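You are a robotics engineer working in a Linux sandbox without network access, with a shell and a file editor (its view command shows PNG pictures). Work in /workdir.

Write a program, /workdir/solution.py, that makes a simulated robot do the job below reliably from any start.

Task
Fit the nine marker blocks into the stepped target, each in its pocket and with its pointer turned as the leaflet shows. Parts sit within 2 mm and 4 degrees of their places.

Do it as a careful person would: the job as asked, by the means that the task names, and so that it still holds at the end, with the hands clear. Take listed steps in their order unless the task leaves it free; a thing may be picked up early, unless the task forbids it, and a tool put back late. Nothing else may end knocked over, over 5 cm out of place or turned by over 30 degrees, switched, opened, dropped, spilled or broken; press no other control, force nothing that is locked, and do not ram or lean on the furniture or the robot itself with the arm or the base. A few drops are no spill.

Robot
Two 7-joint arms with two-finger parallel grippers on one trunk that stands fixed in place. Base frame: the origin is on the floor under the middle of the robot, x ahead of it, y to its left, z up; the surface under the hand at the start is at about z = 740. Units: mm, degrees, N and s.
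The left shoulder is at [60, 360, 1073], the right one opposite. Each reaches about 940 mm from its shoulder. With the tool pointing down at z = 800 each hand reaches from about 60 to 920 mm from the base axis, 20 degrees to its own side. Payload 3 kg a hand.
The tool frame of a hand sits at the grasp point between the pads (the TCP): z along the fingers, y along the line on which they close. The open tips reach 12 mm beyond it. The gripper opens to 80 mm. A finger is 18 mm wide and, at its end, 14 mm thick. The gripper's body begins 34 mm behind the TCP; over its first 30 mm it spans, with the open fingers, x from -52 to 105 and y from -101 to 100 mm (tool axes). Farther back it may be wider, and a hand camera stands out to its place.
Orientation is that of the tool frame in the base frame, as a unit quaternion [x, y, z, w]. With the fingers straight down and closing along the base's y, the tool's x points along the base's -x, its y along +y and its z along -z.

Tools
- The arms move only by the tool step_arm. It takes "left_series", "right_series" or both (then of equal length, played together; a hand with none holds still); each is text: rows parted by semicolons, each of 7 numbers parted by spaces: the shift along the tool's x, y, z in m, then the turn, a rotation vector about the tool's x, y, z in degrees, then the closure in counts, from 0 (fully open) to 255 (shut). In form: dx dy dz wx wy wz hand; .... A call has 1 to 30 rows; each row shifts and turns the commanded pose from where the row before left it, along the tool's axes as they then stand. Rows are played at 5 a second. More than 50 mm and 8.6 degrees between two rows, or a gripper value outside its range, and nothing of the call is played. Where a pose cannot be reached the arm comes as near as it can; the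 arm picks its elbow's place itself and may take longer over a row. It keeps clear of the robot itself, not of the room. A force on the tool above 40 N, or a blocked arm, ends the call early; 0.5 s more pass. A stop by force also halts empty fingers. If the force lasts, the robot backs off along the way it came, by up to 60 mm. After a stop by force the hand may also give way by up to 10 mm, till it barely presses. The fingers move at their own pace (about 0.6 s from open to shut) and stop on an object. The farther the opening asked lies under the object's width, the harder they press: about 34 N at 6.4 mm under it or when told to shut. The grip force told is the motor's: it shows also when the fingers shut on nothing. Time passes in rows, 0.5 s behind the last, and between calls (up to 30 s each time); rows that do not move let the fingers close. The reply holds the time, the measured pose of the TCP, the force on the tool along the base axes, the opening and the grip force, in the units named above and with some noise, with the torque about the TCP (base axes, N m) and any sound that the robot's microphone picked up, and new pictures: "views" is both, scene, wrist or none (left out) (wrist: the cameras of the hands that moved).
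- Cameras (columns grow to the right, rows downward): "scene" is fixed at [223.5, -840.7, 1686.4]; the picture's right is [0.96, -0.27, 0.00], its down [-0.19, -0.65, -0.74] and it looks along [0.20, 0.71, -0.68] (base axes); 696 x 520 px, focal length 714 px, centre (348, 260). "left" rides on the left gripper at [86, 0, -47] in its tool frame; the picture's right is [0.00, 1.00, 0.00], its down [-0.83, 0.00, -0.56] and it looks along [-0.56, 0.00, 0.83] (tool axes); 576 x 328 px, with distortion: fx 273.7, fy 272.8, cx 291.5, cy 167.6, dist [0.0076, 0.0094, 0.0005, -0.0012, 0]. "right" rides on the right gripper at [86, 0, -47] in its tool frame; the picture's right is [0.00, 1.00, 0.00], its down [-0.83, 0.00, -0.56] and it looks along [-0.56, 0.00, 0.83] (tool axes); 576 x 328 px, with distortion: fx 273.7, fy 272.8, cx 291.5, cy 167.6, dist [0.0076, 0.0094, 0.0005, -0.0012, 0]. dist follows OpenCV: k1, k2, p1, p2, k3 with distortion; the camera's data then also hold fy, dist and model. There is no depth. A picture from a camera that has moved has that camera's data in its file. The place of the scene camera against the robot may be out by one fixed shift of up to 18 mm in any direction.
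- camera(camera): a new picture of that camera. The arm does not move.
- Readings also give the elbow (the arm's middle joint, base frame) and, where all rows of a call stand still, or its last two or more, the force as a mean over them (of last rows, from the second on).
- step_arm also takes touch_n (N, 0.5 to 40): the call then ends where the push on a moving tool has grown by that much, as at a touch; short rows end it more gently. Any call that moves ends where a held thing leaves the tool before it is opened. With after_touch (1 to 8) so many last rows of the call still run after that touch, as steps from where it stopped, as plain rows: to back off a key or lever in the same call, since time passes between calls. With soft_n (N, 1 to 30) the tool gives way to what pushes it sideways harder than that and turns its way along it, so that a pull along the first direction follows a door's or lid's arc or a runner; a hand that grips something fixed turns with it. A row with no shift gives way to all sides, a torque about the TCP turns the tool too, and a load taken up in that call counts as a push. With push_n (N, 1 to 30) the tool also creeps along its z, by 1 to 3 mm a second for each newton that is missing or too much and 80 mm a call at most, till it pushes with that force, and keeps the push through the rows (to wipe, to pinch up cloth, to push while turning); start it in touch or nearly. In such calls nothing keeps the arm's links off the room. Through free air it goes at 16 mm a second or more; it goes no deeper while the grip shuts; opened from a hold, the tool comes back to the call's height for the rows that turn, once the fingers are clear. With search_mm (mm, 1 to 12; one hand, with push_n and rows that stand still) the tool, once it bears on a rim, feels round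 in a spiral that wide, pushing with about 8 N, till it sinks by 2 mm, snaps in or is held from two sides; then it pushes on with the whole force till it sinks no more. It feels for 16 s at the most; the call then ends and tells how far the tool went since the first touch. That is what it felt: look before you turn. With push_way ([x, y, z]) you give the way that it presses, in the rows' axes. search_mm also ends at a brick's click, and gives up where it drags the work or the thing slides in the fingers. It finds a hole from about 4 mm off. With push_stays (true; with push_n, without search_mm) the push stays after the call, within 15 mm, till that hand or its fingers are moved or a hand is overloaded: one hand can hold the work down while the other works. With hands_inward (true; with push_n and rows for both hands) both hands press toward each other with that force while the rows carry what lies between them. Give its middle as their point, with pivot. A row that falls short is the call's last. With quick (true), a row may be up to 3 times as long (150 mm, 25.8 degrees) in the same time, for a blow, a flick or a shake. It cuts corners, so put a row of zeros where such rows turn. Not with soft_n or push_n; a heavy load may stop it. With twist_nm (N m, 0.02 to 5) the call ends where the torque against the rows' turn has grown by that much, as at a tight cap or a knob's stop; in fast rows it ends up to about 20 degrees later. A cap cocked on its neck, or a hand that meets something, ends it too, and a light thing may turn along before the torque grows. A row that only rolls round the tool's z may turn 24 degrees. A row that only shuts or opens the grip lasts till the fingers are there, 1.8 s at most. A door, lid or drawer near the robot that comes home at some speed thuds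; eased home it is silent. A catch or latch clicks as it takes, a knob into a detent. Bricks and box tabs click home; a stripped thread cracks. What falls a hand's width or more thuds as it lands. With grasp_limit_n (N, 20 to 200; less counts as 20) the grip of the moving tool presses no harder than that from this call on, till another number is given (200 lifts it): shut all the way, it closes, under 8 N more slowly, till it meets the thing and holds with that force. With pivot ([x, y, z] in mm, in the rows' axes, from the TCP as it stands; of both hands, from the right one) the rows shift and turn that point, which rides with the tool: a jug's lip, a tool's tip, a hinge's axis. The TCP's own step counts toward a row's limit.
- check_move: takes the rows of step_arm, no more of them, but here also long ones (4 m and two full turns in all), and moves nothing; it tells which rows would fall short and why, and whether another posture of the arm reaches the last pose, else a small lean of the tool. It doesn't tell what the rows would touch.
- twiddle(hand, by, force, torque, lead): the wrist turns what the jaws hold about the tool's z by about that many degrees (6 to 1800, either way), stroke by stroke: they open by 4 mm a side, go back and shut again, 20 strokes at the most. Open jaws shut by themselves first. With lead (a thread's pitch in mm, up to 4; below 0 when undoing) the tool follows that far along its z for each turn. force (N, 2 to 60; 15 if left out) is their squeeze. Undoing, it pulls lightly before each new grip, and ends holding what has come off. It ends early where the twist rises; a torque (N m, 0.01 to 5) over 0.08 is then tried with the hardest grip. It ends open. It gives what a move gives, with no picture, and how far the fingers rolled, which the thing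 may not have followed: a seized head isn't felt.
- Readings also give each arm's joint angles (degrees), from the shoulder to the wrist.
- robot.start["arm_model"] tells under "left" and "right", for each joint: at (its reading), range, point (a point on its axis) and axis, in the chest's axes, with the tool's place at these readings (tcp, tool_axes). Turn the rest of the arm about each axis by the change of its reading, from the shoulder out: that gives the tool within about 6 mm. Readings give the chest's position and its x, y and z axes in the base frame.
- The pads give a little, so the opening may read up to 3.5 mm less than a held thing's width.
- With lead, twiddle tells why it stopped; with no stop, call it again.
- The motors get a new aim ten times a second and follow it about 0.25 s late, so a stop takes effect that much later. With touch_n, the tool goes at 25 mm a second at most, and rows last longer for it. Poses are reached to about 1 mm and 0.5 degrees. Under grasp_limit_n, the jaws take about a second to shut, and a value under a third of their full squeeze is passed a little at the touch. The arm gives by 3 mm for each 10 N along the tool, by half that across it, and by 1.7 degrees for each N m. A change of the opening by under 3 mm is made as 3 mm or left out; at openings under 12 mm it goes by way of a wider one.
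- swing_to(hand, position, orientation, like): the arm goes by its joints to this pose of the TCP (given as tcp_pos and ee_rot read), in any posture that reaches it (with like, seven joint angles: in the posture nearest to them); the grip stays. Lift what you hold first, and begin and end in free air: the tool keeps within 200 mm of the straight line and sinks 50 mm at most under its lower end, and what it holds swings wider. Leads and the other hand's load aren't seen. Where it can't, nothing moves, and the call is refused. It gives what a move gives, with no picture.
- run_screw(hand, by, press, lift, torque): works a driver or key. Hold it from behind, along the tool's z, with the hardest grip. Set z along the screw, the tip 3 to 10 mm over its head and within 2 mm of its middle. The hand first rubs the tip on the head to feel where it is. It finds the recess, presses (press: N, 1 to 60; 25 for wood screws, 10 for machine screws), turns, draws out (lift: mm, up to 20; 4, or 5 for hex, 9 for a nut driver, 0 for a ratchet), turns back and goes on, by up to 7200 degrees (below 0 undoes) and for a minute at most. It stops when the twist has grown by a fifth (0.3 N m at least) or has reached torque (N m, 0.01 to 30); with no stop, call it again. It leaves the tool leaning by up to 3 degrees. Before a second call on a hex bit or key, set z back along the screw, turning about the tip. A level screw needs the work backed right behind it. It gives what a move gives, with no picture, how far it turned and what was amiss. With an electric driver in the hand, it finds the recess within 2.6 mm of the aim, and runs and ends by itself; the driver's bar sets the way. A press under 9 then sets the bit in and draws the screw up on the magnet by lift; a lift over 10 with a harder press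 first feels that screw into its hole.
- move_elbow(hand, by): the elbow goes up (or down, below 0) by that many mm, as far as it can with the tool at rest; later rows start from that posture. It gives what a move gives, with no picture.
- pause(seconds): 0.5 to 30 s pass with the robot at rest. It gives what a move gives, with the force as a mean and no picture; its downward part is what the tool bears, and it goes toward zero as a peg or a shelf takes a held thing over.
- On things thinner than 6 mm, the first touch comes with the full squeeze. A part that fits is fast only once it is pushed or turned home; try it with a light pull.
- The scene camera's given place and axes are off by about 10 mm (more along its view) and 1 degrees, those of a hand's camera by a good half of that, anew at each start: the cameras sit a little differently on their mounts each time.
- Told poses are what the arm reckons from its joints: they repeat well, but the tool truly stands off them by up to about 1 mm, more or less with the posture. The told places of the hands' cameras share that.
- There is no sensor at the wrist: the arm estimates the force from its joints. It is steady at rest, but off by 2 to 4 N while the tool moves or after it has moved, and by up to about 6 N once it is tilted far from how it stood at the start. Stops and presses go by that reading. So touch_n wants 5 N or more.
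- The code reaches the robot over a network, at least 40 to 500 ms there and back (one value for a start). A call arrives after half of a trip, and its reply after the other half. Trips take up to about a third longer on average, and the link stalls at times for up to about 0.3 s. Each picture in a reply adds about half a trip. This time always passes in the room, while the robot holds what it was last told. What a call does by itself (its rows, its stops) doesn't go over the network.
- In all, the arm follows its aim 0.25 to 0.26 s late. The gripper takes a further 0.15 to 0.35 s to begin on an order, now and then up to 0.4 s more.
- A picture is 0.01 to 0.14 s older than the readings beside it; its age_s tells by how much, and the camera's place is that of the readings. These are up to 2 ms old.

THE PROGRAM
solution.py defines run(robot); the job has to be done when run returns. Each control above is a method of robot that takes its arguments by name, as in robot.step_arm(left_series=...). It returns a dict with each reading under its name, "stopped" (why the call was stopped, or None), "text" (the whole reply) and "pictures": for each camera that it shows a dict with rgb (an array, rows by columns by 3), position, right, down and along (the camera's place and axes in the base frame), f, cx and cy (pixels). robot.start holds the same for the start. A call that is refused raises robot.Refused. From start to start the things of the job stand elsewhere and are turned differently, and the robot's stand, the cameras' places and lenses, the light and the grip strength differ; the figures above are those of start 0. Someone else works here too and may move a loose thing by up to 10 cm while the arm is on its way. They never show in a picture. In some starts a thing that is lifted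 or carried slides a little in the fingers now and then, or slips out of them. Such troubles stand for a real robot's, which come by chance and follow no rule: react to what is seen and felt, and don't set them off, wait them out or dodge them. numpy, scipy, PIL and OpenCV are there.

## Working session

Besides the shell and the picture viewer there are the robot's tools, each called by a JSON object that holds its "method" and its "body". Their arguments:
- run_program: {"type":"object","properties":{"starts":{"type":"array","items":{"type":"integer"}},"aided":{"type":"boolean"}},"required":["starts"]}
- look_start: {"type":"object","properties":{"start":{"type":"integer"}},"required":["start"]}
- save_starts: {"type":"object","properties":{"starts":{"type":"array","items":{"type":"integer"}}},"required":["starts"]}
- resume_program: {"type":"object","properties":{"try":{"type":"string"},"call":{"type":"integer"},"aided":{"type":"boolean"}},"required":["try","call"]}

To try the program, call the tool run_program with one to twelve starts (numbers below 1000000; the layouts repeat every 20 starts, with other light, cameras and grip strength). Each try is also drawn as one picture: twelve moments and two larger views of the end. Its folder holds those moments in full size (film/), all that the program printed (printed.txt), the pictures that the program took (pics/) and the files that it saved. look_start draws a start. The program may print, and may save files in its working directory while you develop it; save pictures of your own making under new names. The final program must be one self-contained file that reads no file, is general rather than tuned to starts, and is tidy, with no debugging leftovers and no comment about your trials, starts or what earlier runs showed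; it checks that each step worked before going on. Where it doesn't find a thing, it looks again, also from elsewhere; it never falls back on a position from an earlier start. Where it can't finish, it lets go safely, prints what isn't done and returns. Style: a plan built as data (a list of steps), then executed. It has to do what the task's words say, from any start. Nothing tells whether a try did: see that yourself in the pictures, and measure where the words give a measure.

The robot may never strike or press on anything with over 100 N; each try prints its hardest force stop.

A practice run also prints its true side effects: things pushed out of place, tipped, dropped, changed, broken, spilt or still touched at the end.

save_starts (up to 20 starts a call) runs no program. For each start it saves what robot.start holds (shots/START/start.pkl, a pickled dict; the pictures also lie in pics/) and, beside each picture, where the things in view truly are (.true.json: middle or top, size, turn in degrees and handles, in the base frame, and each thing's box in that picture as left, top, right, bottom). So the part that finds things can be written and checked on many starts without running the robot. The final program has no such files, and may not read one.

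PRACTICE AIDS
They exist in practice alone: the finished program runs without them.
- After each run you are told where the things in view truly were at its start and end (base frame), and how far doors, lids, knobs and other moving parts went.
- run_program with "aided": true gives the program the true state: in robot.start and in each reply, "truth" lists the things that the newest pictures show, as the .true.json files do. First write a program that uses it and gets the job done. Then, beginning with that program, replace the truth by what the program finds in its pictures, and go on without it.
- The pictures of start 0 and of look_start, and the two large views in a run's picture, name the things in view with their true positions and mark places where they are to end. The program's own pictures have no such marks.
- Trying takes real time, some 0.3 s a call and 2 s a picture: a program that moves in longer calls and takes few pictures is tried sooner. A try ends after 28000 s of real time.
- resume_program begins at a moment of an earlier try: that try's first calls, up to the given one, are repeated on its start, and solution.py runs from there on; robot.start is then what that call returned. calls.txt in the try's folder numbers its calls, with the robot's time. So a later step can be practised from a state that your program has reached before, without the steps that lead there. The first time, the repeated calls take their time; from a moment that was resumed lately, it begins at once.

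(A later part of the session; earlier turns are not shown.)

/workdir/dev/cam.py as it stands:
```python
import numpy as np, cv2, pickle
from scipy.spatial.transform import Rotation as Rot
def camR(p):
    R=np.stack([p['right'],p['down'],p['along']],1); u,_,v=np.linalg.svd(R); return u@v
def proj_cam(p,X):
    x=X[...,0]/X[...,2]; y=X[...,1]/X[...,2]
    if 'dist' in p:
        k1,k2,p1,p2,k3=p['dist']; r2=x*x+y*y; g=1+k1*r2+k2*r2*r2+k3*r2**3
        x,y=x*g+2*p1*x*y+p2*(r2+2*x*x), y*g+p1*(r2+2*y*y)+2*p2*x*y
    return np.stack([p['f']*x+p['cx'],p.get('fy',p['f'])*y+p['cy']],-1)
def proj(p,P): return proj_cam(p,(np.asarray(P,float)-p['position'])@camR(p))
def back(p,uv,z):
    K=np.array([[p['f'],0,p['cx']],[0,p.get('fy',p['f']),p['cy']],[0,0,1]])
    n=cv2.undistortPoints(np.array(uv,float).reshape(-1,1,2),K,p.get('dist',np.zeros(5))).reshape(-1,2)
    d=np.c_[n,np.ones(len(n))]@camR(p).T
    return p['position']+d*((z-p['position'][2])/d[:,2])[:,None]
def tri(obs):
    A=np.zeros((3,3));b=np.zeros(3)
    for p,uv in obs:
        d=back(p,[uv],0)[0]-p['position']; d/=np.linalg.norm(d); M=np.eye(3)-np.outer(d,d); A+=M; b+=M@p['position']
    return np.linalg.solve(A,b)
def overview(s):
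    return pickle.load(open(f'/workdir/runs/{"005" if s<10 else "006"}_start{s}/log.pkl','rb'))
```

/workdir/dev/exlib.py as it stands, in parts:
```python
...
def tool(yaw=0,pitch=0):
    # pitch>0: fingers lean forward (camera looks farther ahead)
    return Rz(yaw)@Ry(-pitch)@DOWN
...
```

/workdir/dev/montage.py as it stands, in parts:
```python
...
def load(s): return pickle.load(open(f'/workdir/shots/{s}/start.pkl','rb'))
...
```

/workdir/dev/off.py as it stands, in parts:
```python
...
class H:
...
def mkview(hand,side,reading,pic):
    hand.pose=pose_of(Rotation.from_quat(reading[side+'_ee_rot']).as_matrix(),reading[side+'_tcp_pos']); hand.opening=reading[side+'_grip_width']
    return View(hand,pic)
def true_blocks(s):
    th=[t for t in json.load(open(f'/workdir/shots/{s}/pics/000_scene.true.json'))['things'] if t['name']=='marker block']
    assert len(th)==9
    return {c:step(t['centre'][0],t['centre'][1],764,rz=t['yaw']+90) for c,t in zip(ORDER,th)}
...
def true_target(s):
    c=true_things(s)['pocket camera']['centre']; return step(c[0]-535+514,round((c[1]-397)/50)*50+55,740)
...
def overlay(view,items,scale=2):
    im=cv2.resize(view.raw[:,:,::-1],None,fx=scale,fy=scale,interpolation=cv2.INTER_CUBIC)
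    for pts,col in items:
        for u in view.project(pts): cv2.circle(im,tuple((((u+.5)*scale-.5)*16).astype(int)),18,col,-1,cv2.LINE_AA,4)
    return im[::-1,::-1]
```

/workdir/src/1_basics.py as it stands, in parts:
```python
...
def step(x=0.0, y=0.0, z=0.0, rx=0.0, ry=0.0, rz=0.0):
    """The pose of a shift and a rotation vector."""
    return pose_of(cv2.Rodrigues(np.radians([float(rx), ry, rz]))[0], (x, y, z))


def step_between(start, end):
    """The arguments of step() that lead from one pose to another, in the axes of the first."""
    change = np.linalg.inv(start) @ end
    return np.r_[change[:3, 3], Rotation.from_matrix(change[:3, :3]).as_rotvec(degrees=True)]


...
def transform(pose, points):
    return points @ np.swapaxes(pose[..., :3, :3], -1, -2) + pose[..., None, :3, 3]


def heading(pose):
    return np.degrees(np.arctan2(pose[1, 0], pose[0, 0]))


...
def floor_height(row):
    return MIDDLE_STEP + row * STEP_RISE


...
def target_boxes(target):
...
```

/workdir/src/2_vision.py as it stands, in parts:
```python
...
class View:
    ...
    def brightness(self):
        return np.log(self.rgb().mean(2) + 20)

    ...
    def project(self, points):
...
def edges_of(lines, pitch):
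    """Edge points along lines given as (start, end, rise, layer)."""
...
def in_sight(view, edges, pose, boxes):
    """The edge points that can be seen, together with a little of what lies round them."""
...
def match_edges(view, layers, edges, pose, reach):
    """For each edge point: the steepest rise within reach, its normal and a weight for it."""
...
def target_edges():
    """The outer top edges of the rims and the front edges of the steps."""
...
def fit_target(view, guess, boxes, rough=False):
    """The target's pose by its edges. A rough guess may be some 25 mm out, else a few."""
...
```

View /workdir/start0/pics/000_scene.png

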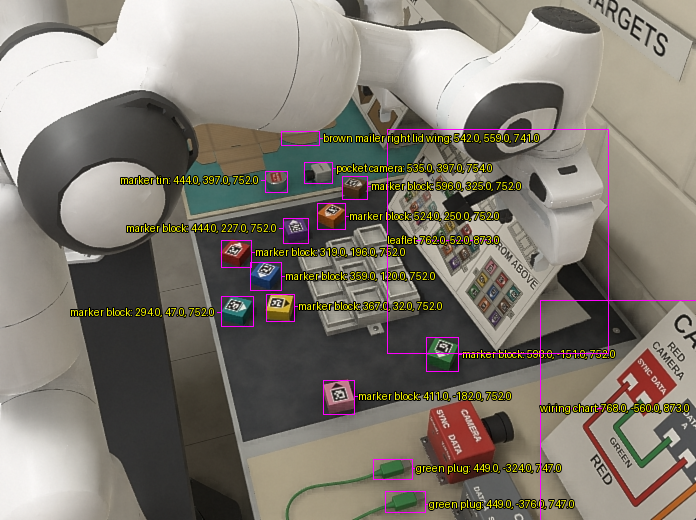

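```bash
cd /workdir; ls view runs/004_start0 runs/004_start0/pics | head -80; cat runs/004_start0/printed.txt | cut -c1-260; cat solution.py; python -c "
import pickle
s=pickle.load(open('shots/0/start.pkl','rb'))
print(s.keys()); print(s['arm_model'])
"
```

```text
runs/004_start0:
calls.txt
film
film.png
log.pkl
pics
printed.txt
solution.py

runs/004_start0/pics:
000_left.json
000_left.png
000_right.json
000_right.png
000_scene.json
000_scene.png
006_left.json
006_left.png
009_left.json
009_left.png
013_left.json
013_left.png
016_left.json
016_left.png
020_left.json
020_left.png
024_left.json
024_left.png
027_left.json
027_left.png
031_left.json
031_left.png
034_left.json
034_left.png
038_left.json
038_left.png
041_left.json
041_left.png
046_left.json
046_left.png
049_left.json
049_left.png
053_left.json
053_left.png
057_left.json
057_left.png
060_left.json
060_left.png
064_left.json
064_left.png
067_left.json
067_left.png
075_right.json
075_right.png
078_right.json
078_right.png
082_right.json
082_right.png
085_right.json
085_right.png
089_right.json
089_right.png
093_right.json
093_right.png
096_right.json
096_right.png
100_right.json
100_right.png
103_right.json
103_right.png
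107_right.json
107_right.png
110_right.json
110_right.png
115_right.json
115_right.png
118_right.json
118_right.png
122_right.json
122_right.png
go right [ 450. -420. 1050.] err [-0.2 -0.3  0.4] [ 0.11 -0.23  0.11] t 2.0 None [-0.9, 2.2, -0.4] 80.0 [-3.0, -25.8, -5.7, 148.1, -2.7, 57.4, -6.7]
go left [ 450.  200. 1000.] err [ 0.1 -0.1 -0.3] [ 0.   -0.23  0.11] t 3.6 None [0.2, -1.7, 1.2] 80.0 [12.2, -16.5, 10.2, 147.8, 3.7, 48.4, 19.6]
go left [541.3  53.  923.1] err [-1.32 -0.4  -0.47] [ 0.11  0.18 -0.02] t 5.3 None [-0.2, 1.5, 0.1] 80.0 [16.5, 26.9, 14.0, 102.6, 6.3, 73.3, 27.2]
go left [535.   53.  867.9] err [0.29 0.1  0.83] [-0.23  0.06  0.03] t 7.6 None [0.5, 1.6, 1.0] 80.0 [18.7, 26.1, 12.9, 113.2, 2.8, 54.3, 29.1]
go left [510.5  53.  868.6] err [ 0.74 -0.4  -0.49] [-0.11 -0.11 -0.34] t 9.9 None [0.2, 0.4, 1.3] 80.0 [23.8, 18.2, 10.3, 128.3, -5.8, 33.8, 38.1]
go left [506.8  30.1 893.4] err [ 0.2  -0.04  0.5 ] [-0.04 -0.16  0.26] t 13.4 None [-0.1, 0.2, 0.6] 80.0 [34.2, 16.1, 2.2, 126.2, -1.0, 37.7, 97.4]
go left [520.   58.1 896.2] err [ 0.6  -0.64 -0.2 ] [ 0.14 -0.03  0.41] t 16.2 None [-0.9, -0.9, 0.5] 80.0 [27.3, 13.6, 4.8, 131.8, 24.2, 28.8, 101.6]
go left [506.8  75.9 893.4] err [-0.3  -0.26  0.8 ] [-0.21 -0.14 -0.26] t 21.9 None [0.3, -0.5, 0.7] 80.0 [15.2, 13.1, 17.0, 131.6, -6.2, 35.9, -23.4]
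go left [520.   47.9 896.2] err [ 0.3   0.34 -0.5 ] [-0.05 -0.   -0.  ] t 24.8 None [1.3, 1.0, 0.9] 80.0 [20.4, 20.7, 17.4, 117.9, -22.4, 53.9, -37.6]
go left [550.4  53.  837.1] err [ 0.4   0.1  -0.03] [ 0.23  0.04 -0.04] t 29.1 None [0.0, -0.2, 0.9] 80.0 [21.5, 33.3, 8.7, 105.7, 5.6, 59.1, 25.9]
go left [495.4  53.  805.7] err [0.2  0.3  0.64] [-0.35 -0.02 -0.08] t 31.3 None [-0.1, 0.0, 0.6] 80.0 [25.5, 26.9, 8.3, 124.2, 3.2, 37.4, 30.4]
go left [495.4 125.  805.7] err [-0.7  -0.9   0.64] [-0.02 -0.13 -0.23] t 33.6 None [0.2, -1.0, 0.7] 80.0 [20.5, 22.7, 6.8, 131.5, 3.2, 34.9, 24.0]
go left [549.4 -19.  819.7] err [ 1.    0.4  -0.76] [ 0.49 -0.24  0.3 ] t 36.3 None [-0.3, 0.3, 1.2] 80.0 [29.4, 36.5, 7.7, 104.2, 1.1, 47.7, 35.5]
go left [450.  53. 900.] err [ 1.2 -1.   1. ] [-0.23  0.46  0.11] t 39.7 None [0.2, -1.4, 1.7] 80.0 [30.3, 7.5, 7.7, 137.5, -1.1, 35.3, 38.9]
go left [476.9 227.  816.4] err [0.54 0.4  0.16] [-0.02 -0.42 -0.11] t 41.3 None [0.0, -1.2, 1.6] 80.0 [15.0, 18.2, 1.1, 135.3, 7.0, 45.6, 10.2]
go left [556.9 250.  816.4] err [-0.86  0.   -0.04] [ 0.32  0.15 -0.17] t 44.5 None [0.1, 0.4, 1.6] 80.0 [12.3, 26.9, -0.8, 120.0, 5.0, 53.1, 7.7]
go left [615.2 310.  830.5] err [ 0.85  0.9  -0.16] [-0.45 -0.02  0.15] t 47.2 None [0.5, -0.5, 0.1] 80.0 [8.0, 27.4, -3.3, 117.4, 4.0, 45.3, 2.0]
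go left [391.9 120.  816.4] err [-0.66  0.6  -0.44] [ 0.05  0.15 -0.36] t 51.4 None [-0.1, -1.0, 2.0] 80.0 [23.1, 14.6, 9.4, 142.3, 12.5, 41.1, 21.6]
go left [351.9 196.  816.4] err [-0.26  0.5  -0.44] [-0.07  0.04  0.25] t 53.9 None [-0.6, 0.1, 1.8] 80.0 [19.1, 6.3, 7.4, 155.4, 13.6, 37.1, 14.6]
go left [399.9  32.  816.4] err [-0.46  0.   -0.14] [0.25 0.17 0.07] t 56.8 None [0.8, 0.6, 0.7] 80.0 [28.0, 21.6, 12.4, 131.0, 11.8, 44.2, 30.7]
go left [326.9  47.  816.4] err [0.74 0.2  0.26] [-0.17 -0.55 -0.32] t 59.0 None [1.2, 0.0, -0.3] 80.0 [29.3, 14.1, 16.0, 144.1, 16.5, 37.3, 30.6]
go left [ 450.  200. 1000.] err [-0.2  0.2 -0.7] [-0.23  0.11  0.  ] t 62.3 None [-1.4, -0.4, 0.8] 80.0 [17.4, -16.3, 4.8, 147.8, 2.1, 48.4, 20.6]
go left [ 450.  420. 1000.] err [-0.5  0.   0.8] [-0.23  0.11 -0.11] t 64.1 None [-0.7, -0.8, 1.5] 80.0 [5.8, -21.9, -14.8, 152.1, -7.0, 49.5, -3.5]
go right [ 450. -200. 1000.] err [-0.9  0.5  0.4] [-0.23  0.    0.  ] t 65.9 None [-1.8, -1.2, 0.2] 80.0 [9.2, -16.7, 13.3, 147.6, 4.8, 48.8, 18.9]
go right [541.3  53.  923.1] err [ 0.98 -1.2   1.13] [ 0.36 -0.04  0.04] t 68.7 None [-0.8, 0.9, 0.0] 80.0 [20.6, 37.5, 19.8, 87.0, 3.7, 76.9, 37.1]
go right [535.   53.  867.9] err [-0.61  0.5  -0.67] [0.   0.06 0.  ] t 71.7 None [-1.7, 0.0, 1.0] 80.0 [23.3, 36.0, 17.8, 98.3, -1.0, 59.0, 39.5]
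go right [510.5  53.  868.6] err [ 1.34 -0.3   0.01] [-0.34 -0.23 -0.23] t 74.0 None [-1.3, 0.3, 1.0] 80.0 [29.2, 27.4, 13.7, 113.6, -10.2, 40.3, 49.5]
go right [506.8  30.1 893.4] err [-1.3  -0.14 -0.9 ] [0.14 0.21 0.51] t 77.4 None [-1.0, 0.4, 0.9] 80.0 [16.5, 23.5, 25.3, 117.8, -14.3, 41.7, -9.8]
go right [520.   58.1 896.2] err [ 0.4  -0.24  0.5 ] [ 0.05 -0.32  0.04] t 80.3 None [-1.4, 0.0, -1.5] 80.0 [23.1, 32.6, 25.1, 100.5, -26.9, 63.3, -29.0]
go right [506.8  75.9 893.4] err [-0.4  -0.16 -0.2 ] [-0.1   0.06 -0.41] t 86.0 None [-1.4, 0.7, 1.7] 80.0 [40.6, 25.9, 4.0, 110.6, -2.7, 43.8, 106.4]
go right [520.   47.9 896.2] err [ 0.2  -0.16 -0.6 ] [ 0.11 -0.02  0.16] t 88.8 None [-1.7, 1.8, 0.2] 80.0 [33.6, 21.8, 6.9, 120.1, 18.6, 29.7, 114.2]
go right [550.4  53.  837.1] err [0.5  0.3  0.17] [-0.09  0.15  0.13] t 93.1 None [-0.1, -0.8, -0.3] 80.0 [21.4, 43.9, 19.2, 89.9, -1.3, 64.3, 38.0]
go right [495.4  53.  805.7] err [-0.7   0.1   0.54] [ 0.22  0.1  -0.13] t 95.4 None [0.8, 0.3, -0.5] 80.0 [25.3, 36.2, 17.5, 109.6, -5.3, 43.2, 44.5]
go right [495.4 125.  805.7] err [ 0.6  -0.6  -0.46] [-0.25 -0.02 -0.21] t 97.6 None [-0.5, -0.7, -0.7] 80.0 [31.7, 43.5, 17.0, 96.3, -6.3, 49.0, 49.5]
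go right [549.4 -19.  819.7] err [ 0.3  -0.1   0.34] [ 0.11 -0.13 -0.01] t 100.3 None [-0.5, 0.8, 1.3] 80.0 [18.8, 34.1, 15.6, 109.8, -4.5, 45.5, 35.9]
go right [450. -53. 900.] err [ 0.3 -0.6 -0.2] [0.23 0.23 0.23] t 103.1 None [0.4, 0.7, -0.6] 80.0 [19.8, 7.8, 18.0, 137.9, -3.6, 34.8, 40.3]
go right [ 621.3 -151.   821.3] err [0.75 0.4  0.66] [-0.09  0.21  0.24] t 104.9 None [-1.1, 1.1, 0.3] 80.0 [7.9, 34.5, 12.6, 107.7, -5.3, 48.2, 22.6]
go right [ 443.9 -182.   816.4] err [0.14 0.   0.16] [ 0.21 -0.19 -0.15] t 107.8 None [-1.7, -0.4, -0.1] 80.0 [4.4, 17.0, 17.5, 138.9, 3.6, 43.2, 19.1]
go right [ 411. -182.  830.] err [-0.6  0.4  0. ] [-0.11  0.    0.02] t 110.4 None [-0.4, 1.2, 0.4] 80.0 [10.0, 5.9, 15.8, 157.1, -5.5, 17.4, 34.0]
go right [ 411. -182.  790.] err [-0.2 -0.1  0.1] [ 0.22 -0.35 -0.09] t 112.7 None [-1.0, 1.5, 0.7] 80.0 [13.4, 14.3, 10.2, 155.7, -14.2, 10.2, 40.3]
go right [ 411. -182.  763.] err [ 0.3  0.1 -0.9] [-0.35 -0.11 -0.09] t 115.2 None [-2.9, -0.2, 0.2] 80.0 [18.1, 20.0, 4.9, 153.8, -17.8, 6.7, 43.5]
go right [ 411. -182.  763.] err [-0.1 -0.1  0.5] [0.35 0.33 0.36] t 117.7 None [-1.5, 1.6, 0.4] 39.2 [15.8, 19.8, 6.9, 154.0, -16.9, 6.7, 41.8]
time_s: 118.8
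left_tcp_pos: [449.7, 419.4, 1000.6]
left_ee_rot: [0.0, 1.0, 0.0, -0.001]
left_force: [-0.3, -1.1, 0.9]
left_mean force: [-0.27, -1.09, 0.89]
left_torque: [-0.01, -0.05, 0.02]
left_grip_width: 80.0
left_gripper_force: 0.0
left_joint angles: [5.7, -21.9, -14.6, 152.1, -7.1, 49.4, -3.2]
left_elbow: [18.9, 385.2, 1396.1]
right_tcp_pos: [410.9, -182.1, 763.4]
right_ee_rot: [0.023, 1.0, 0.003, -0.003]
right_force: [-1.6, 1.5, 0.5]
right_mean force: [-1.55, 1.51, 0.6]
right_torque: [-0.2, -0.16, -0.04]
right_grip_width: 39.2
right_gripper_force: 33.9
right_joint angles: [15.8, 19.8, 6.9, 154.0, -16.9, 6.8, 41.8]
right_elbow: [234.1, -300.0, 1343.1]
chest position: [0.0, 0.0, 1073.1]
chest axes: [[1.0, 0.0, 0.0], [0.0, 1.0, 0.0], [0.0, 0.0, 1.0]]
go right [ 411. -182.  850.] err [ 0.2  0.3 -0.3] [-0.11  0.12 -0.09] t 120.2 None [-1.4, -0.5, -0.9] 39.2 [7.6, 1.9, 18.9, 157.3, -1.9, 21.0, 31.4]
time_s: 121.3
left_tcp_pos: [449.7, 419.3, 1000.6]
left_ee_rot: [0.0, 1.0, 0.0, -0.001]
left_force: [-0.2, -0.6, 0.7]
left_mean force: [-0.16, -0.61, 0.77]
left_torque: [-0.04, 0.04, 0.09]
left_grip_width: 80.0
left_gripper_force: 0.1
left_joint angles: [5.7, -21.9, -14.6, 152.1, -7.1, 49.4, -3.2]
left_elbow: [18.9, 385.2, 1396.1]
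right_tcp_pos: [410.8, -181.8, 849.9]
right_ee_rot: [0.028, 1.0, -0.001, -0.001]
right_force: [-0.4, 0.4, 0.1]
right_mean force: [-0.38, 0.39, 0.17]
right_torque: [-0.01, -0.15, -0.17]
right_grip_width: 39.2
right_gripper_force: 33.7
right_joint angles: [7.7, 1.8, 18.9, 157.4, -1.7, 21.0, 31.3]
right_elbow: [144.2, -321.9, 1385.8]
chest position: [0.0, 0.0, 1073.1]
chest axes: [[1.0, 0.0, 0.0], [0.0, 1.0, 0.0], [0.0, 0.0, 1.0]]
go right [520.  53. 830.] err [-0.6  0.4  1.6] [ 0.11 -0.46 -0.23] t 123.5 None [-1.7, 0.0, -1.3] 39.2 [25.5, 33.0, 16.9, 111.9, -15.8, 36.9, 52.6]
go right [520.  53. 810.] err [-0.3  0.3  0.4] [-0.23  0.11  0.34] t 125.5 None [-1.0, 1.3, -0.6] 39.2 [25.8, 35.6, 16.3, 111.0, -16.4, 35.8, 52.3]
go right [520.  53. 850.] err [-0.1 -0.5 -0.5] [ 0.23  0.   -0.11] t 127.6 None [-1.3, 0.6, -2.2] 39.2 [24.6, 30.9, 17.8, 112.1, -14.2, 38.9, 51.3]
go right [ 411. -182.  850.] err [-0.7  0.2  0.5] [-0.11  0.    0.02] t 129.8 None [-1.5, 1.3, -0.5] 39.2 [8.7, 1.6, 18.0, 157.5, -1.7, 21.0, 31.2]
go right [ 411. -182.  775.] err [ 0.3  0.1 -0.2] [-0.   -0.11  0.02] t 130.8 None [-3.1, 1.0, 2.2] 39.2 [14.1, 17.5, 8.7, 154.6, -18.1, 8.5, 43.2]
go right [ 411. -182.  755.] err [1.1 1.1 8.3] [0.   0.   0.02] t 133.1 stopped in row 8 (right hand): the force on the tool changed by as much as was asked; the commanded pose now lies on the row's line, as far along as the tool got [-0.8, 0.3, 2.3] 39.2 [15.
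time_s: 133.1
left_tcp_pos: [449.7, 419.5, 1000.7]
left_ee_rot: [0.0, 1.0, 0.0, -0.001]
left_force: [-0.2, 0.8, 1.1]
left_torque: [-0.37, 0.17, 0.01]
left_grip_width: 80.0
left_gripper_force: 0.0
left_joint angles: [5.7, -21.9, -14.6, 152.1, -7.1, 49.4, -3.2]
left_elbow: [19.0, 385.1, 1396.1]
right_tcp_pos: [412.1, -180.9, 763.3]
right_ee_rot: [0.026, 1.0, 0.0, 0.0]
right_force: [-0.8, 0.3, 2.3]
right_torque: [0.03, -0.14, 0.12]
right_grip_width: 39.2
right_gripper_force: 34.4
right_joint angles: [15.9, 19.9, 6.7, 153.6, -19.2, 6.9, 44.3]
right_elbow: [235.1, -300.0, 1341.9]
right joints allow a turn about the tool's z of: [140.0, -290.0]
chest position: [0.0, 0.0, 1073.1]
chest axes: [[1.0, 0.0, 0.0], [0.0, 1.0, 0.0], [0.0, 0.0, 1.0]]
stopped in row 8 (right hand): the force on the tool changed by as much as was asked; the commanded pose now lies on the row's line, as far along as the tool got
go right [ 412.1 -180.9  763.3] err [-0.3 -0.9  0. ] [0.   0.   0.02] t 134.2 None [-0.7, 0.3, 1.1] 51.2 [15.8, 19.9, 6.7, 153.8, -19.2, 6.9, 44.2]
time_s: 134.2
left_tcp_pos: [449.7, 419.5, 1000.7]
left_ee_rot: [0.0, 1.0, 0.0, -0.001]
left_force: [-0.2, 0.8, 1.0]
left_torque: [-0.36, 0.17, 0.01]
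left_grip_width: 80.0
left_gripper_force: 0.0
left_joint angles: [5.7, -21.9, -14.6, 152.1, -7.1, 49.4, -3.2]
left_elbow: [19.0, 385.1, 1396.1]
right_tcp_pos: [411.8, -181.8, 763.3]
right_ee_rot: [0.026, 1.0, 0.0, 0.0]
right_force: [-0.7, 0.3, 1.1]
right_torque: [0.04, -0.12, 0.13]
right_grip_width: 51.2
right_gripper_force: 0.0
right_joint angles: [15.8, 19.9, 6.7, 153.8, -19.2, 6.9, 44.2]
right_elbow: [234.8, -301.1, 1342.3]
right joints allow a turn about the tool's z of: [140.0, -290.0]
chest position: [0.0, 0.0, 1073.1]
chest axes: [[1.0, 0.0, 0.0], [0.0, 1.0, 0.0], [0.0, 0.0, 1.0]]
go right [ 411.8 -181.8  763.3] err [0. 0. 0.] [0.   0.   0.02] t 135.6 None [-0.7, 0.3, 1.2] 48.2 [15.8, 19.9, 6.7, 153.8, -19.2, 6.9, 44.2]
time_s: 136.7
left_tcp_pos: [449.7, 419.5, 1000.7]
left_ee_rot: [0.0, 1.0, 0.0, -0.001]
left_force: [-0.2, 0.8, 1.1]
left_mean force: [-0.19, 0.85, 1.06]
left_torque: [-0.36, 0.16, 0.01]
left_grip_width: 80.0
left_gripper_force: 0.0
left_joint angles: [5.7, -21.9, -14.6, 152.1, -7.1, 49.4, -3.2]
left_elbow: [19.0, 385.1, 1396.1]
right_tcp_pos: [411.9, -181.8, 763.4]
right_ee_rot: [0.026, 1.0, 0.0, 0.0]
right_force: [-0.7, 0.3, 1.1]
right_mean force: [-0.69, 0.28, 1.09]
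right_torque: [0.04, -0.13, 0.13]
right_grip_width: 48.2
right_gripper_force: 0.1
right_joint angles: [15.8, 19.9, 6.7, 153.8, -19.2, 6.9, 44.2]
right_elbow: [234.8, -301.1, 1342.3]
chest position: [0.0, 0.0, 1073.1]
chest axes: [[1.0, 0.0, 0.0], [0.0, 1.0, 0.0], [0.0, 0.0, 1.0]]
go right [ 411. -182.  850.] err [-0.1 -0.3  0. ] [ 0.11 -0.    0.02] t 138.0 None [-1.4, 1.7, -0.7] 48.2 [6.2, 1.7, 20.3, 157.6, -1.6, 20.8, 31.0]
go right [ 450. -200. 1000.] err [ 0.1 -0.2  0.1] [ 0.    0.11 -0.46] t 139.4 None [-1.9, 0.5, -0.4] 48.2 [5.9, -16.8, 16.4, 147.5, 6.3, 48.9, 17.9]
go right [ 450. -420. 1000.] err [ 0.9  0.5 -0.2] [0.23 0.11 0.11] t 141.2 None [0.1, -0.3, -0.7] 48.2 [-6.4, -20.9, -2.4, 152.0, -0.9, 49.0, -8.1]
import numpy as np, pickle, os, time
from scipy.spatial.transform import Rotation as Rot
DOWN=np.diag([-1.,1,-1])
def Rz(a): return Rot.from_euler('z',a,degrees=True).as_matrix()
def Ry(a): return Rot.from_euler('y',a,degrees=True).as_matrix()
def tool(yaw=0,pitch=0):
    # pitch>0: fingers lean forward (camera looks farther ahead)
    return Rz(yaw)@Ry(-pitch)@DOWN
class Ex:
    def __init__(s,robot):
        s.r=robot; s.last=robot.start; s.grip={'left':0,'right':0}; s.log=[]
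    def pose(s,h):
        return np.array(s.last[h+'_tcp_pos'],float), Rot.from_quat(s.last[h+'_ee_rot']).as_matrix()
    def rows(s,p0,R0,p1,R1,g,step=40,ang=8):
        rv=Rot.from_matrix(R0.T@R1).as_rotvec(degrees=True)
        n=int(max(1,np.ceil(np.linalg.norm(p1-p0)/step),np.ceil(np.linalg.norm(rv)/ang)))
        out=[];R=R0
        for i in range(n):
            d=R.T@(p1-p0)/n/1000
            out.append(' '.join('%.6f'%v for v in [*d,*(rv/n)])+' %d'%g)
            R=R@Rot.from_rotvec(rv/n,degrees=True).as_matrix()
        return out
    def go(s,h,p,R,g=None,step=40,views=None,**kw):
        if g is not None: s.grip[h]=g
        p0,R0=s.pose(h); p=np.array(p,float)
        rows=s.rows(p0,R0,p,R,s.grip[h],step)
        for i in range(0,len(rows),30):
            a={h+'_series':';'.join(rows[i:i+30])}
            if views and i+30>=len(rows): a['views']=views
            s.last=s.r.step_arm(**a,**kw)
        p1,R1=s.pose(h)
        print('go',h,np.round(p,1),'err',np.round(p1-p,2),np.round(Rot.from_matrix(R1@R.T).as_rotvec(degrees=True),2),'t',s.last['time_s'],s.last['stopped'],s.last[h+'_force'],s.last[h+'_grip_width'],s.last[h+'_joint angles'])
        return s.last
    def snap(s,h,tag=''):
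        s.last=s.r.camera(camera=h) if True else None
        s.log.append((tag,h,s.last)); return s.last
    def save(s,name='log.pkl'):
        pickle.dump(s.log,open(name,'wb'))
def run(robot):
    e=Ex(robot)
    def both(c,pitch,tag):
        R=tool(0,pitch); rows={}
        for h,sg in (('left',1),('right',-1)):
            p0,R0=e.pose(h); p1=np.array([c[0],c[1]*sg,c[2]])-R@np.array([86,0,-47])
            rows[h]=e.rows(p0,R0,p1,R,0)
        n=max(map(len,rows.values()))+1
        e.last=robot.step_arm(**{h+'_series':';'.join(r+['0 0 0 0 0 0 0']*(n-len(r))) for h,r in rows.items()},views='wrist')
        e.log.append((tag,e.last))
    both((380,170,1170),-18,'near')
    both((560,170,1170),-20,'far')
    e.save()
dict_keys(['stopped', 'text', 'time_s', 'left_tcp_pos', 'left_ee_rot', 'left_force', 'left_torque', 'left_grip_width', 'left_gripper_force', 'left_joint angles', 'left_elbow', 'right_tcp_pos', 'right_ee_rot', 'right_force', 'right_torque', 'right_grip_width', 'right_gripper_force', 'right_joint angles', 'right_elbow', 'chest position', 'chest axes', 'pictures', 'arm_model'])
{'left': {'at': [7.34, 6.49, 5.49, 120.26, -0.76, 53.31, 13.27], 'range': [[-164.0, 164.0], [-99.0, 99.0], [-164.0, 164.0], [6.0, 174.0], [-164.0, 164.0], [-33.0, 179.0], [-209.0, 119.0]], 'point': [[60.0, 360.0, 0.0], [60.0, 360.0, 0.0], [95.4, 355.4, 314.0], [175.4, 337.2, 304.7], [523.2, 256.4, 141.2], [523.2, 256.4, 141.2], [608.8, 236.2, 34.2]], 'axis': [[0.0, 0.0, -1.0], [0.1277, 0.9918, 0.0], [-0.1121, 0.0144, -0.9936], [0.2214, 0.9751, -0.0108], [-0.7803, 0.1838, 0.5979], [0.2291, 0.9734, -0.0002], [0.0005, 0.0, 1.0]], 'slides': [False, False, False, False, False, False, False], 'tcp': [608.8, 236.2, -65.8], 'tool_axes': [[-1.0, -0.0003, 0.0005], [-0.0003, 1.0, 0.0], [-0.0005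, 0.0, -1.0]]}, 'right': {'at': [6.0, 6.02, 4.98, 109.43, -0.61, 64.54, 11.22], 'range': [[-164.0, 164.0], [-99.0, 99.0], [-164.0, 164.0], [6.0, 174.0], [-164.0, 164.0], [-33.0, 179.0], [-209.0, 119.0]], 'point': [[60.0, -360.0, 0.0], [60.0, -360.0, 0.0], [93.0, -356.5, 314.3], [173.5, -340.9, 305.6], [548.6, -267.4, 215.3], [548.6, -267.4, 215.3], [635.0, -250.3, 108.3]], 'axis': [[0.0, 0.0, 1.0], [-0.1046, 0.9945, 0.0], [0.1043, 0.011, 0.9945], [-0.1901, 0.9817, 0.0091], [0.8859, 0.1755, -0.4293], [-0.1945, 0.9809, -0.0004], [0.0006, -0.0003, -1.0]], 'slides': [False, False, False, False, False, False, False], 'tcp': [635.0, -250.3, 8.3], 'tool_axes': [[-1.0, 0.0, -0.0006], [0.0, 1.0, -0.0003], [0.0006, -0.0003, -1.0]]}}
```

```bash
cd /workdir; cat > dev/t2.py <<'EOF'
exec(open('/workdir/dev/off.py').read())
L=pickle.load(open('/workdir/runs/004_start0/log.pkl','rb'))
print([(t,h) for t,h,_,_ in L])
TT=true_target(0); TB=true_blocks(0); print(TT[:3,3])
hs={'left':H(),'right':H()}
V={(t,h):mkview(hs[h],h,r,c['pictures'][h]) for t,h,r,c in L}
import pickle
def calibrate(hand,views,poses):
    nominal=H().mount
    seen=[np.linalg.inv(v.camera)@p for v,p in zip(views,poses)]
    def res(x):
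        m=nominal@step(*x[:6]); T=step(x[6],x[7],740+x[8],x[9],x[10],x[11])
        r=[step_between(T,v.tool@m@s)/(0.5,0.5,0.5,0.25,0.25,0.15) for v,s in zip(views,seen)]
        return np.r_[np.concatenate(r),x[:6]/(5,5,5,.5,.5,.5),x[8]/1.0,x[9:11]/0.3]
    x=least_squares(res,np.r_[np.zeros(6),poses[0][:2,3],0,0,0,heading(poses[0])]).x
    return nominal@step(*x[:6]),step(x[6],x[7],740+x[8],x[9],x[10],x[11]),x
for h in hs:
    tags='abcdefghijk'; vs=[V[t,h] for t in tags]; fits=[]
    for t,v in zip(tags,vs):
        t0=time.time(); f=fit_target(v,TT@step(6,-5),[],rough=True); fits.append(f)
        print(h,t,step_between(TT,f.pose),'%.2f'%f.support,f.points,'%.2f'%(time.time()-t0))
    for sub in ([0,2,3,5],[1,4,6],list(range(7)),list(range(11))):
        m,T,x=calibrate(hs[h],[vs[i] for i in sub],[fits[i].pose for i in sub]); print(sub,x)
    hs[h].mount=m; hs[h].target=T
    for t,v in zip(tags,vs):
        f=fit_target(v,T,[]); print('  ',t,step_between(T,f.pose),'%.2f'%f.support,f.points)
pickle.dump({h:(hs[h].mount,hs[h].target) for h in hs},open('/workdir/dev/cal004.pkl','wb'))
EOF
python dev/t2.py
```

```text
[('a', 'left'), ('b', 'left'), ('c', 'left'), ('d', 'left'), ('e', 'left'), ('f', 'left'), ('g', 'left'), ('h', 'left'), ('i', 'left'), ('j', 'left'), ('k', 'left'), ('purple', 'left'), ('orange', 'left'), ('brown', 'left'), ('blue', 'left'), ('red', 'left'), ('yellow', 'left'), ('teal', 'left'), ('a', 'right'), ('b', 'right'), ('c', 'right'), ('d', 'right'), ('e', 'right'), ('f', 'right'), ('g', 'right'), ('h', 'right'), ('i', 'right'), ('j', 'right'), ('k', 'right'), ('green', 'right'), ('pink', 'right'), ('pre', 'right'), ('pre2', 'right'), ('pre3', 'right'), ('grip', 'right'), ('lift', 'right'), ('hover', 'right'), ('hover2', 'right'), ('g100', 'right')]
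[514.  55. 740.]
left a [ 5.14  0.21 -6.21 -0.06  0.37 -0.44] 0.87 534 0.36
left b [ 6.82  8.47 -5.12  0.08  0.11 -0.41] 0.69 513 0.38
left c [ 7.    0.61 -2.19  0.14  0.71 -0.48] 0.79 519 0.37
left d [ 3.35  7.14 -3.13  0.03  0.24 -0.37] 0.88 525 0.36
left e [-0.1   7.14 -5.21 -0.12 -0.02 -0.37] 0.89 503 0.40
left f [ 4.03 -6.45 -2.83  0.25 -0.01 -0.51] 0.92 521 0.43
left g [-0.2  -7.01 -4.93  0.11  0.06 -0.51] 0.89 503 0.33
left h [ 6.61  0.66 -5.77  0.07  0.07 -0.42] 0.73 423 0.28
left i [ 7.5   0.15 -4.45  0.03  0.25 -0.36] 0.86 326 0.24
left j [ 6.92 -0.08 -4.48  0.03  0.26 -0.47] 0.90 248 0.21
left k [ 7.92  0.84 -4.35  0.15  0.21 -0.43] 0.89 271 0.23
[0, 2, 3, 5] [ -0.62  -5.72  -6.72  -0.23   0.08  -0.27 513.58  55.11  -0.04   0.05   0.13  -0.18]
[1, 4, 6] [ -3.48  -5.31  -6.85  -0.08   0.37  -0.56 513.79  57.07  -0.26   0.06   0.02   0.22]
[0, 1, 2, 3, 4, 5, 6] [ -2.46  -5.75  -6.62  -0.19   0.4   -0.66 513.61  55.83  -0.32   0.1    0.09   0.32]
[0, 1, 2, 3, 4, 5, 6, 7, 8, 9, 10] [ -1.24  -5.88  -6.6   -0.2    0.17  -0.54 513.68  55.57  -0.45   0.02   0.05   0.12]
   a [-0.46 -0.86 -0.04 -0.01  0.11 -0.01] 0.87 534
   b [ 0.03 -0.9  -0.05 -0.01 -0.14  0.01] 0.90 515
   c [-0.62 -0.73  0.72 -0.04  0.38 -0.05] 0.79 523
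   d [ 0.31 -0.65 -0.13  0.09 -0.06  0.05] 0.88 525
   e [ 0.82 -0.44 -0.24  0.05 -0.09  0.08] 0.88 503
   f [-0.19 -0.6   0.17 -0.03 -0.02 -0.09] 0.92 521
   g [-0.49 -0.7   0.04 -0.11  0.02 -0.07] 0.89 503
   h [ 0.18 -0.72 -0.19  0.01 -0.18 -0.01] 0.72 427
   i [ 0.2  -0.77 -0.   -0.07 -0.02  0.07] 0.86 325
   j [ 0.31 -1.03  0.01 -0.06  0.01 -0.03] 0.90 251
   k [-0.06 -0.74 -0.25  0.05 -0.04 -0.  ] 0.89 279
right a [ 7.44 -2.62  0.59 -0.24  0.01 -0.09] 0.80 528 0.28
right b [ 7.57 -2.18  1.83 -0.13 -0.24 -0.07] 0.87 508 0.28
right c [ 6.56 -2.32  4.09 -0.24  0.29 -0.15] 0.74 516 0.27
right d [ 5.85 17.55  3.86  0.04 -0.26 -0.04] 0.52 537 0.27
right e [ 2.71  7.49  1.99  0.14 -0.13 -0.09] 0.91 503 0.29
right f [ 1.33 -6.79  3.81 -0.32  0.03 -0.16] 0.87 520 0.28
right g [-2.12 -7.16  1.87 -0.14  0.14 -0.08] 0.88 503 0.27
right h [ 7.74 -2.1   1.07 -0.2  -0.14 -0.05] 0.74 403 0.25
right i [ 7.09 -1.68  2.58 -0.19  0.01 -0.12] 0.83 285 0.21
right j [  6.28   7.54 -13.61  -0.39  -2.32  -0.22] 0.35 309 0.19
right k [ 7.73 -2.1   1.95 -0.13 -0.22 -0.01] 0.83 255 0.22
[0, 2, 3, 5] [  3.32 -10.81  -5.36   0.19   0.29  -0.17 509.9   59.77   2.27  -0.05   0.14   0.17]
[1, 4, 6] [  1.89  -6.8   -0.65   0.17   0.13   0.02 514.3   55.17   0.06   0.    -0.02  -0.06]
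[0, 1, 2, 3, 4, 5, 6] [  2.31  -6.92  -5.96   0.17   0.1    0.12 512.93  57.12   4.72  -0.05   0.07  -0.16]
[0, 1, 2, 3, 4, 5, 6, 7, 8, 9, 10] [  4.09  -6.21  -6.73   0.2   -0.42   0.19 512.86  57.47   4.23  -0.37  -0.11  -0.43]
   a [ 0.5  -2.96  1.92 -0.24  0.25  0.11] 0.78 533
   b [-0.01 -2.02  1.73 -0.1   0.04  0.05] 0.86 510
   c [-1.72 -2.04  1.54 -0.12  0.49 -0.11] 0.76 521
   d [ 0.22 -4.93  1.2   0.17 -0.34  0.  ] 0.89 525
   e [ 1.46 -3.81  1.76  0.28 -0.34  0.02] 0.91 501
   f [-0.2   0.32  1.26  0.09  0.42 -0.12] 0.87 520
   g [ 1.4  -0.79  1.71  0.39  0.56  0.03] 0.89 494
   h [ 0.66 -1.71  1.75 -0.15  0.1   0.11] 0.75 409
   i [-0.57 -1.36  1.69 -0.13  0.26 -0.02] 0.84 304
   j [-0.92 -1.73  1.87 -0.11  0.16 -0.09] 0.87 226
   k [ 0.42 -1.5   0.73 -0.07  0.08  0.08] 0.84 259
```

```bash
cd /workdir; cat > dev/t3.py <<'EOF'
exec(open('/workdir/dev/off.py').read())
L=pickle.load(open('/workdir/runs/004_start0/log.pkl','rb'))
TT=true_target(0); TB=true_blocks(0)
hs={'left':H(),'right':H()}
V={(t,h):mkview(hs[h],h,r,c['pictures'][h]) for t,h,r,c in L}
ims=[]
for key in [('b','left'),('h','right')]:
    v=V[key]; f=fit_target(v,TT@step(7,0,-3),[],rough=True); print(f.support)
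    e=in_sight(v,target_edges(),f.pose,target_boxes(f.pose))
    found,n,w=match_edges(v,[cv2.GaussianBlur(v.brightness(),(0,0),.6)],e,f.pose,2)
    miss=((v.project(transform(f.pose,e.at))-found)*n).sum(1)
    ok=(w>.2)&(abs(miss)<.8); P=transform(f.pose,e.at)
    ims.append(overlay(v,[(P[ok],(0,255,0)),(P[(w<=.2)],(255,0,0)),(P[(w>.2)&~ok],(0,0,255))],2))
cv2.imwrite('/workdir/view/t3.png',np.vstack(ims))
EOF
python dev/t3.py
```

```text
0.9142300194931774
0.75
```

View /workdir/view/t3.png

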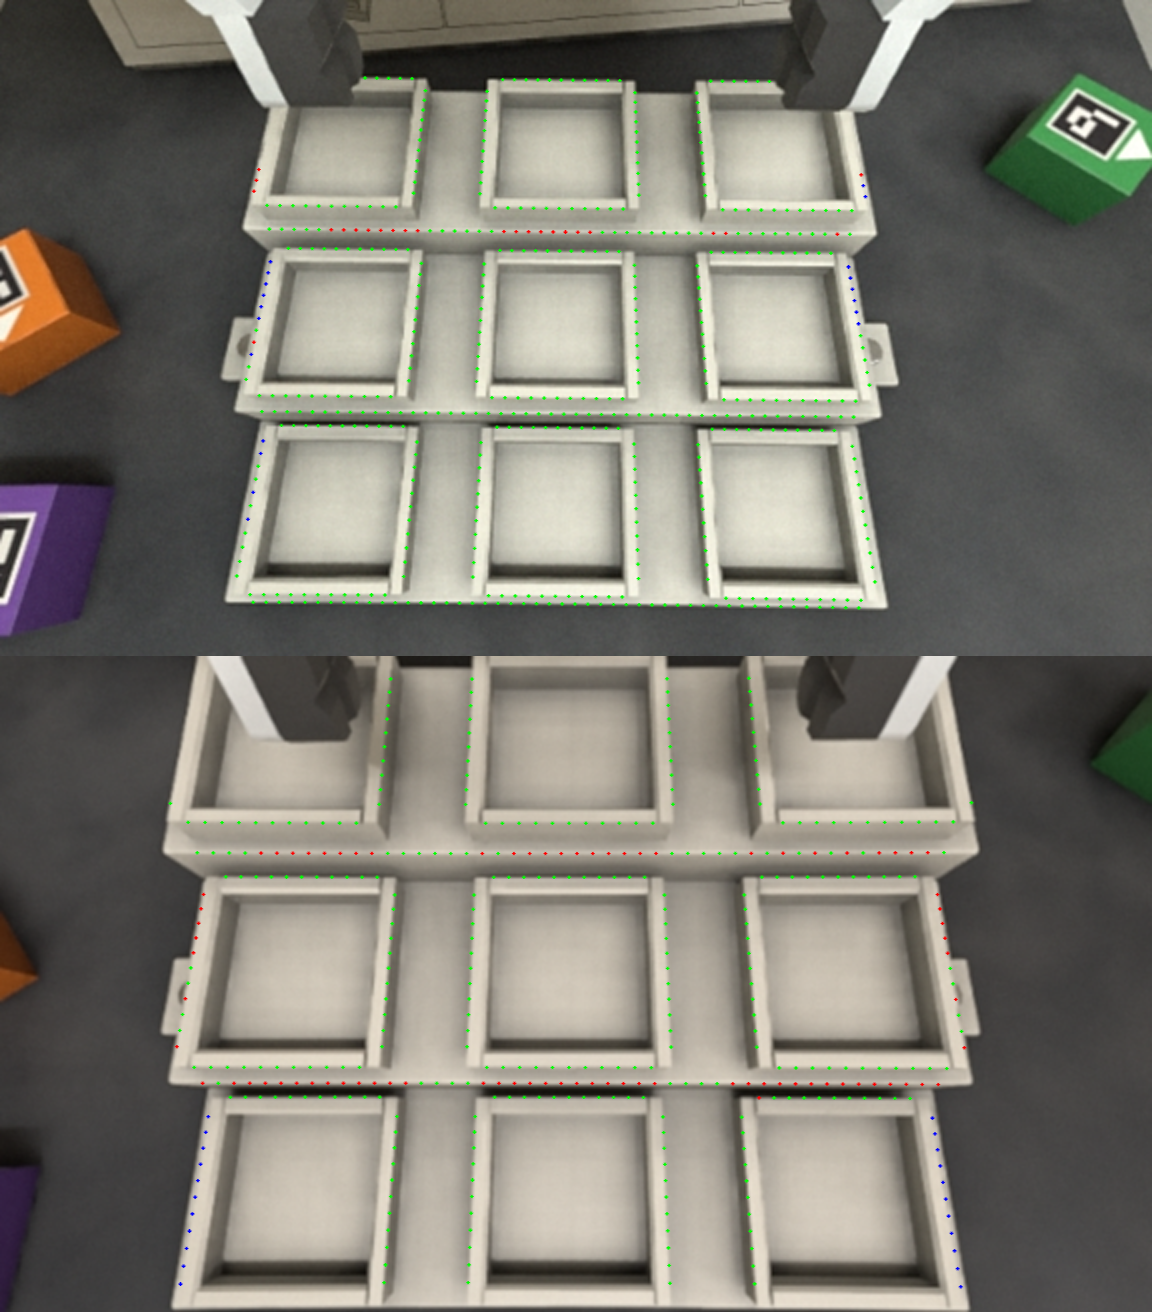

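```bash
cd /workdir; cat > dev/t4.py <<'EOF'
exec(open('/workdir/dev/off.py').read())
L=pickle.load(open('/workdir/runs/004_start0/log.pkl','rb'))
TT=true_target(0); TB=true_blocks(0)
hs={'left':H(),'right':H()}
V={(t,h):mkview(hs[h],h,r,c['pictures'][h]) for t,h,r,c in L}
hs['left'].mount=hs['left'].mount@step(-0.62,-5.72,-6.72,-0.23,0.08,-0.27)
hs['right'].mount=hs['right'].mount@step(1.89,-6.8,-0.65,0.17,0.13,0.02)
groups={}
for row in (FRONT,MIDDLE,BACK):
    floor=np.array([row*56,0,floor_height(row)],float)
    groups[f'brink{row}']=[(floor+(-28,-95,0),floor+(-28,95,0),SIDEWAYS[0],0)]
    groups[f'side{row}']=[(floor+(-25,s*98,0),floor+(25,s*98,0),-s*SIDEWAYS[1],0) for s in(1,-1)]
groups['backedge']=[((84,-95,44),(84,95,44),-SIDEWAYS[0],0)]
for name,k in (('rimfar',0),('rimleft',1),('rimnear',2),('rimright',3)):
    out=SIDEWAYS[k]; ls=[]
    for row in (FRONT,MIDDLE,BACK):
        for col in (1,0,-1):
            if k==1 and col==1 or k==3 and col==-1: continue
            m=np.array([row*56,col*70,floor_height(row)+9])+RIM_HALF*out; sp=(RIM_HALF-3)*np.cross(UP,out); ls.append((m-sp,m+sp,-out,0))
    groups[name]=ls
print(' '*10,' '.join('%9s'%g for g in groups))
for h in hs:
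  for t in 'abcdefghijk':
    v=V[t,h]; f=fit_target(v,TT,[]); lay=[cv2.GaussianBlur(v.brightness(),(0,0),.6)]; out=[]
    for g,ls in groups.items():
        e=in_sight(v,edges_of(ls,3),f.pose,target_boxes(f.pose))
        if len(e.at)<5: out.append('%9s'%'-'); continue
        found,n,w=match_edges(v,lay,e,f.pose,3)
        px=v.project(transform(f.pose,e.at)); per=((v.project(transform(f.pose,e.at+e.rise*.1))-px)*n).sum(1)*10
        d=((found-px)*n).sum(1)/per
        out.append('%9s'%('%.2f/%d'%(np.median(d[w>.2]),100*(w>.2).mean()) if (w>.2).sum()>3 else '--'))
    print(h[0],t,'%.2f  '%f.support,' '.join(out),step_between(TT,f.pose))
EOF
python dev/t4.py
```

```text
             brink-1    side-1    brink0     side0    brink1     side1  backedge    rimfar   rimleft   rimnear  rimright
l a 0.86   -0.07/100   0.02/11 -0.96/100  -0.13/70 -0.45/100         - -0.04/100 -0.40/100  0.04/100  0.13/100  0.05/100 [-0.5  -0.07 -0.32 -0.02  0.13 -0.16]
l b 0.90   -0.12/100         - -0.12/100         - -0.52/100         -  0.18/100 -0.19/100  0.04/100   0.14/77  0.04/100 [-0.06  0.01 -0.32  0.01 -0.12 -0.15]
l c 0.79   -0.20/100         - -0.29/100         -  -0.80/90         - -0.13/100  -0.25/99 -0.07/100  0.23/100  -0.02/98 [-0.77  0.22  0.51  0.06  0.42 -0.21]
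l d 0.88   -0.11/100        --  -0.29/79        --  -0.65/85        --  0.13/100 -0.22/100  0.08/100   0.08/90 -0.13/100 [-0.19  0.26 -0.32  0.18  0.05 -0.1 ]
l e 0.88    0.02/100        --  0.05/100        --  -1.87/79        --  0.01/100 -0.17/100  0.10/100 -0.23/100 -0.10/100 [ 0.23  0.39 -0.48  0.11 -0.03 -0.08]
l f 0.92   -0.06/100         -  -0.21/85        --  -0.71/98        --  0.27/100 -0.17/100 -0.16/100   0.07/89  0.01/100 [-0.14  0.01 -0.04  0.01 -0.05 -0.24]
l g 0.89   -0.02/100        -- -0.01/100        --  -1.82/63        --  0.05/100 -0.16/100 -0.15/100  -0.23/99  0.07/100 [-0.54 -0.32 -0.2  -0.12  0.07 -0.23]
l h 0.72           -         - -1.03/100         - -0.50/100         -  0.37/100 -0.06/100  0.04/100  0.17/100   0.06/98 [ 0.08  0.23 -0.47  0.01 -0.16 -0.17]
l i 0.86   -0.05/100         - -0.54/100         -         -         -         -  0.02/100  0.04/100  0.15/100  0.07/100 [ 0.05 -0.02 -0.23 -0.01  0.01 -0.09]
l j 0.90   -0.10/100   1.29/94 -0.45/100   0.87/88         -         -         - -0.06/100  0.05/100  0.15/100  0.10/100 [-0.19 -0.28 -0.25 -0.01  0.03 -0.19]
l k 0.89           -        -- -0.18/100        -- -0.53/100   1.39/82  0.18/100 -0.08/100  0.06/100  0.15/100   0.10/97 [ 0.15  0.29 -0.46  0.1  -0.01 -0.16]
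r a 0.78   -0.03/100  -0.04/52 -0.88/100         - -0.54/100         - -0.29/100 -0.49/100  0.06/100  0.18/100  0.05/100 [-0.15 -0.09  0.1  -0.06  0.13 -0.07]
r b 0.85   -0.13/100         -  -0.24/98         - -0.68/100         -  0.39/100 -0.24/100  0.01/100   0.12/72 -0.02/100 [ 0.36  0.18  0.08  0.01 -0.11 -0.04]
r c 0.75   -0.11/100         - -0.40/100         - -1.24/100         -  0.14/100  -0.19/90 -0.12/100  0.18/100 -0.08/100 [ 0.14  0.03  0.49 -0.11  0.34 -0.08]
r d 0.89   -0.10/100        --  -0.31/88        --  -0.92/95        --  0.24/100 -0.23/100 -0.02/100   0.04/88 -0.20/100 [ 0.56  0.17  0.18  0.03 -0.16  0.03]
r e 0.91   -0.02/100        -- -0.05/100        --  -0.48/63        -- -0.10/100 -0.21/100  0.14/100  -0.28/97 -0.07/100 [ 0.28  0.2   0.14 -0.03 -0.   -0.07]
r f 0.87   -0.05/100         -  -0.30/77        --  -0.83/98        --  0.22/100 -0.26/100 -0.25/100   0.04/93  0.01/100 [ 0.13  0.09  0.15 -0.1   0.01 -0.1 ]
r g 0.88   -0.05/100        -- -0.00/100        --  -1.62/65        -- -0.03/100 -0.21/100 -0.17/100  -0.27/99  0.04/100 [ 0.28  0.14  0.04  0.03  0.01 -0.05]
r h 0.74           -         - -0.88/100         - -0.46/100         -         - -0.06/100  0.04/100  0.12/100  0.03/100 [ 0.46  0.19 -0.01 -0.03  0.03 -0.02]
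r i 0.84   -0.05/100         - -0.62/100         -         -         -         -  0.02/100  0.04/100  0.17/100  0.05/100 [ 0.26  0.56  0.17 -0.06  0.14 -0.08]
r j 0.86   -0.09/100   1.36/52 -0.48/100   0.91/88         -         -         - -0.09/100  0.03/100  0.24/100  0.08/100 [ 0.42  0.17 -0.17 -0.02  0.03 -0.14]
r k 0.84           -        -- -0.21/100   1.34/70 -0.60/100   0.90/82         - -0.06/100  0.04/100  0.17/100  0.09/100 [ 0.83  0.12 -0.23 -0.01 -0.05  0.02]
```

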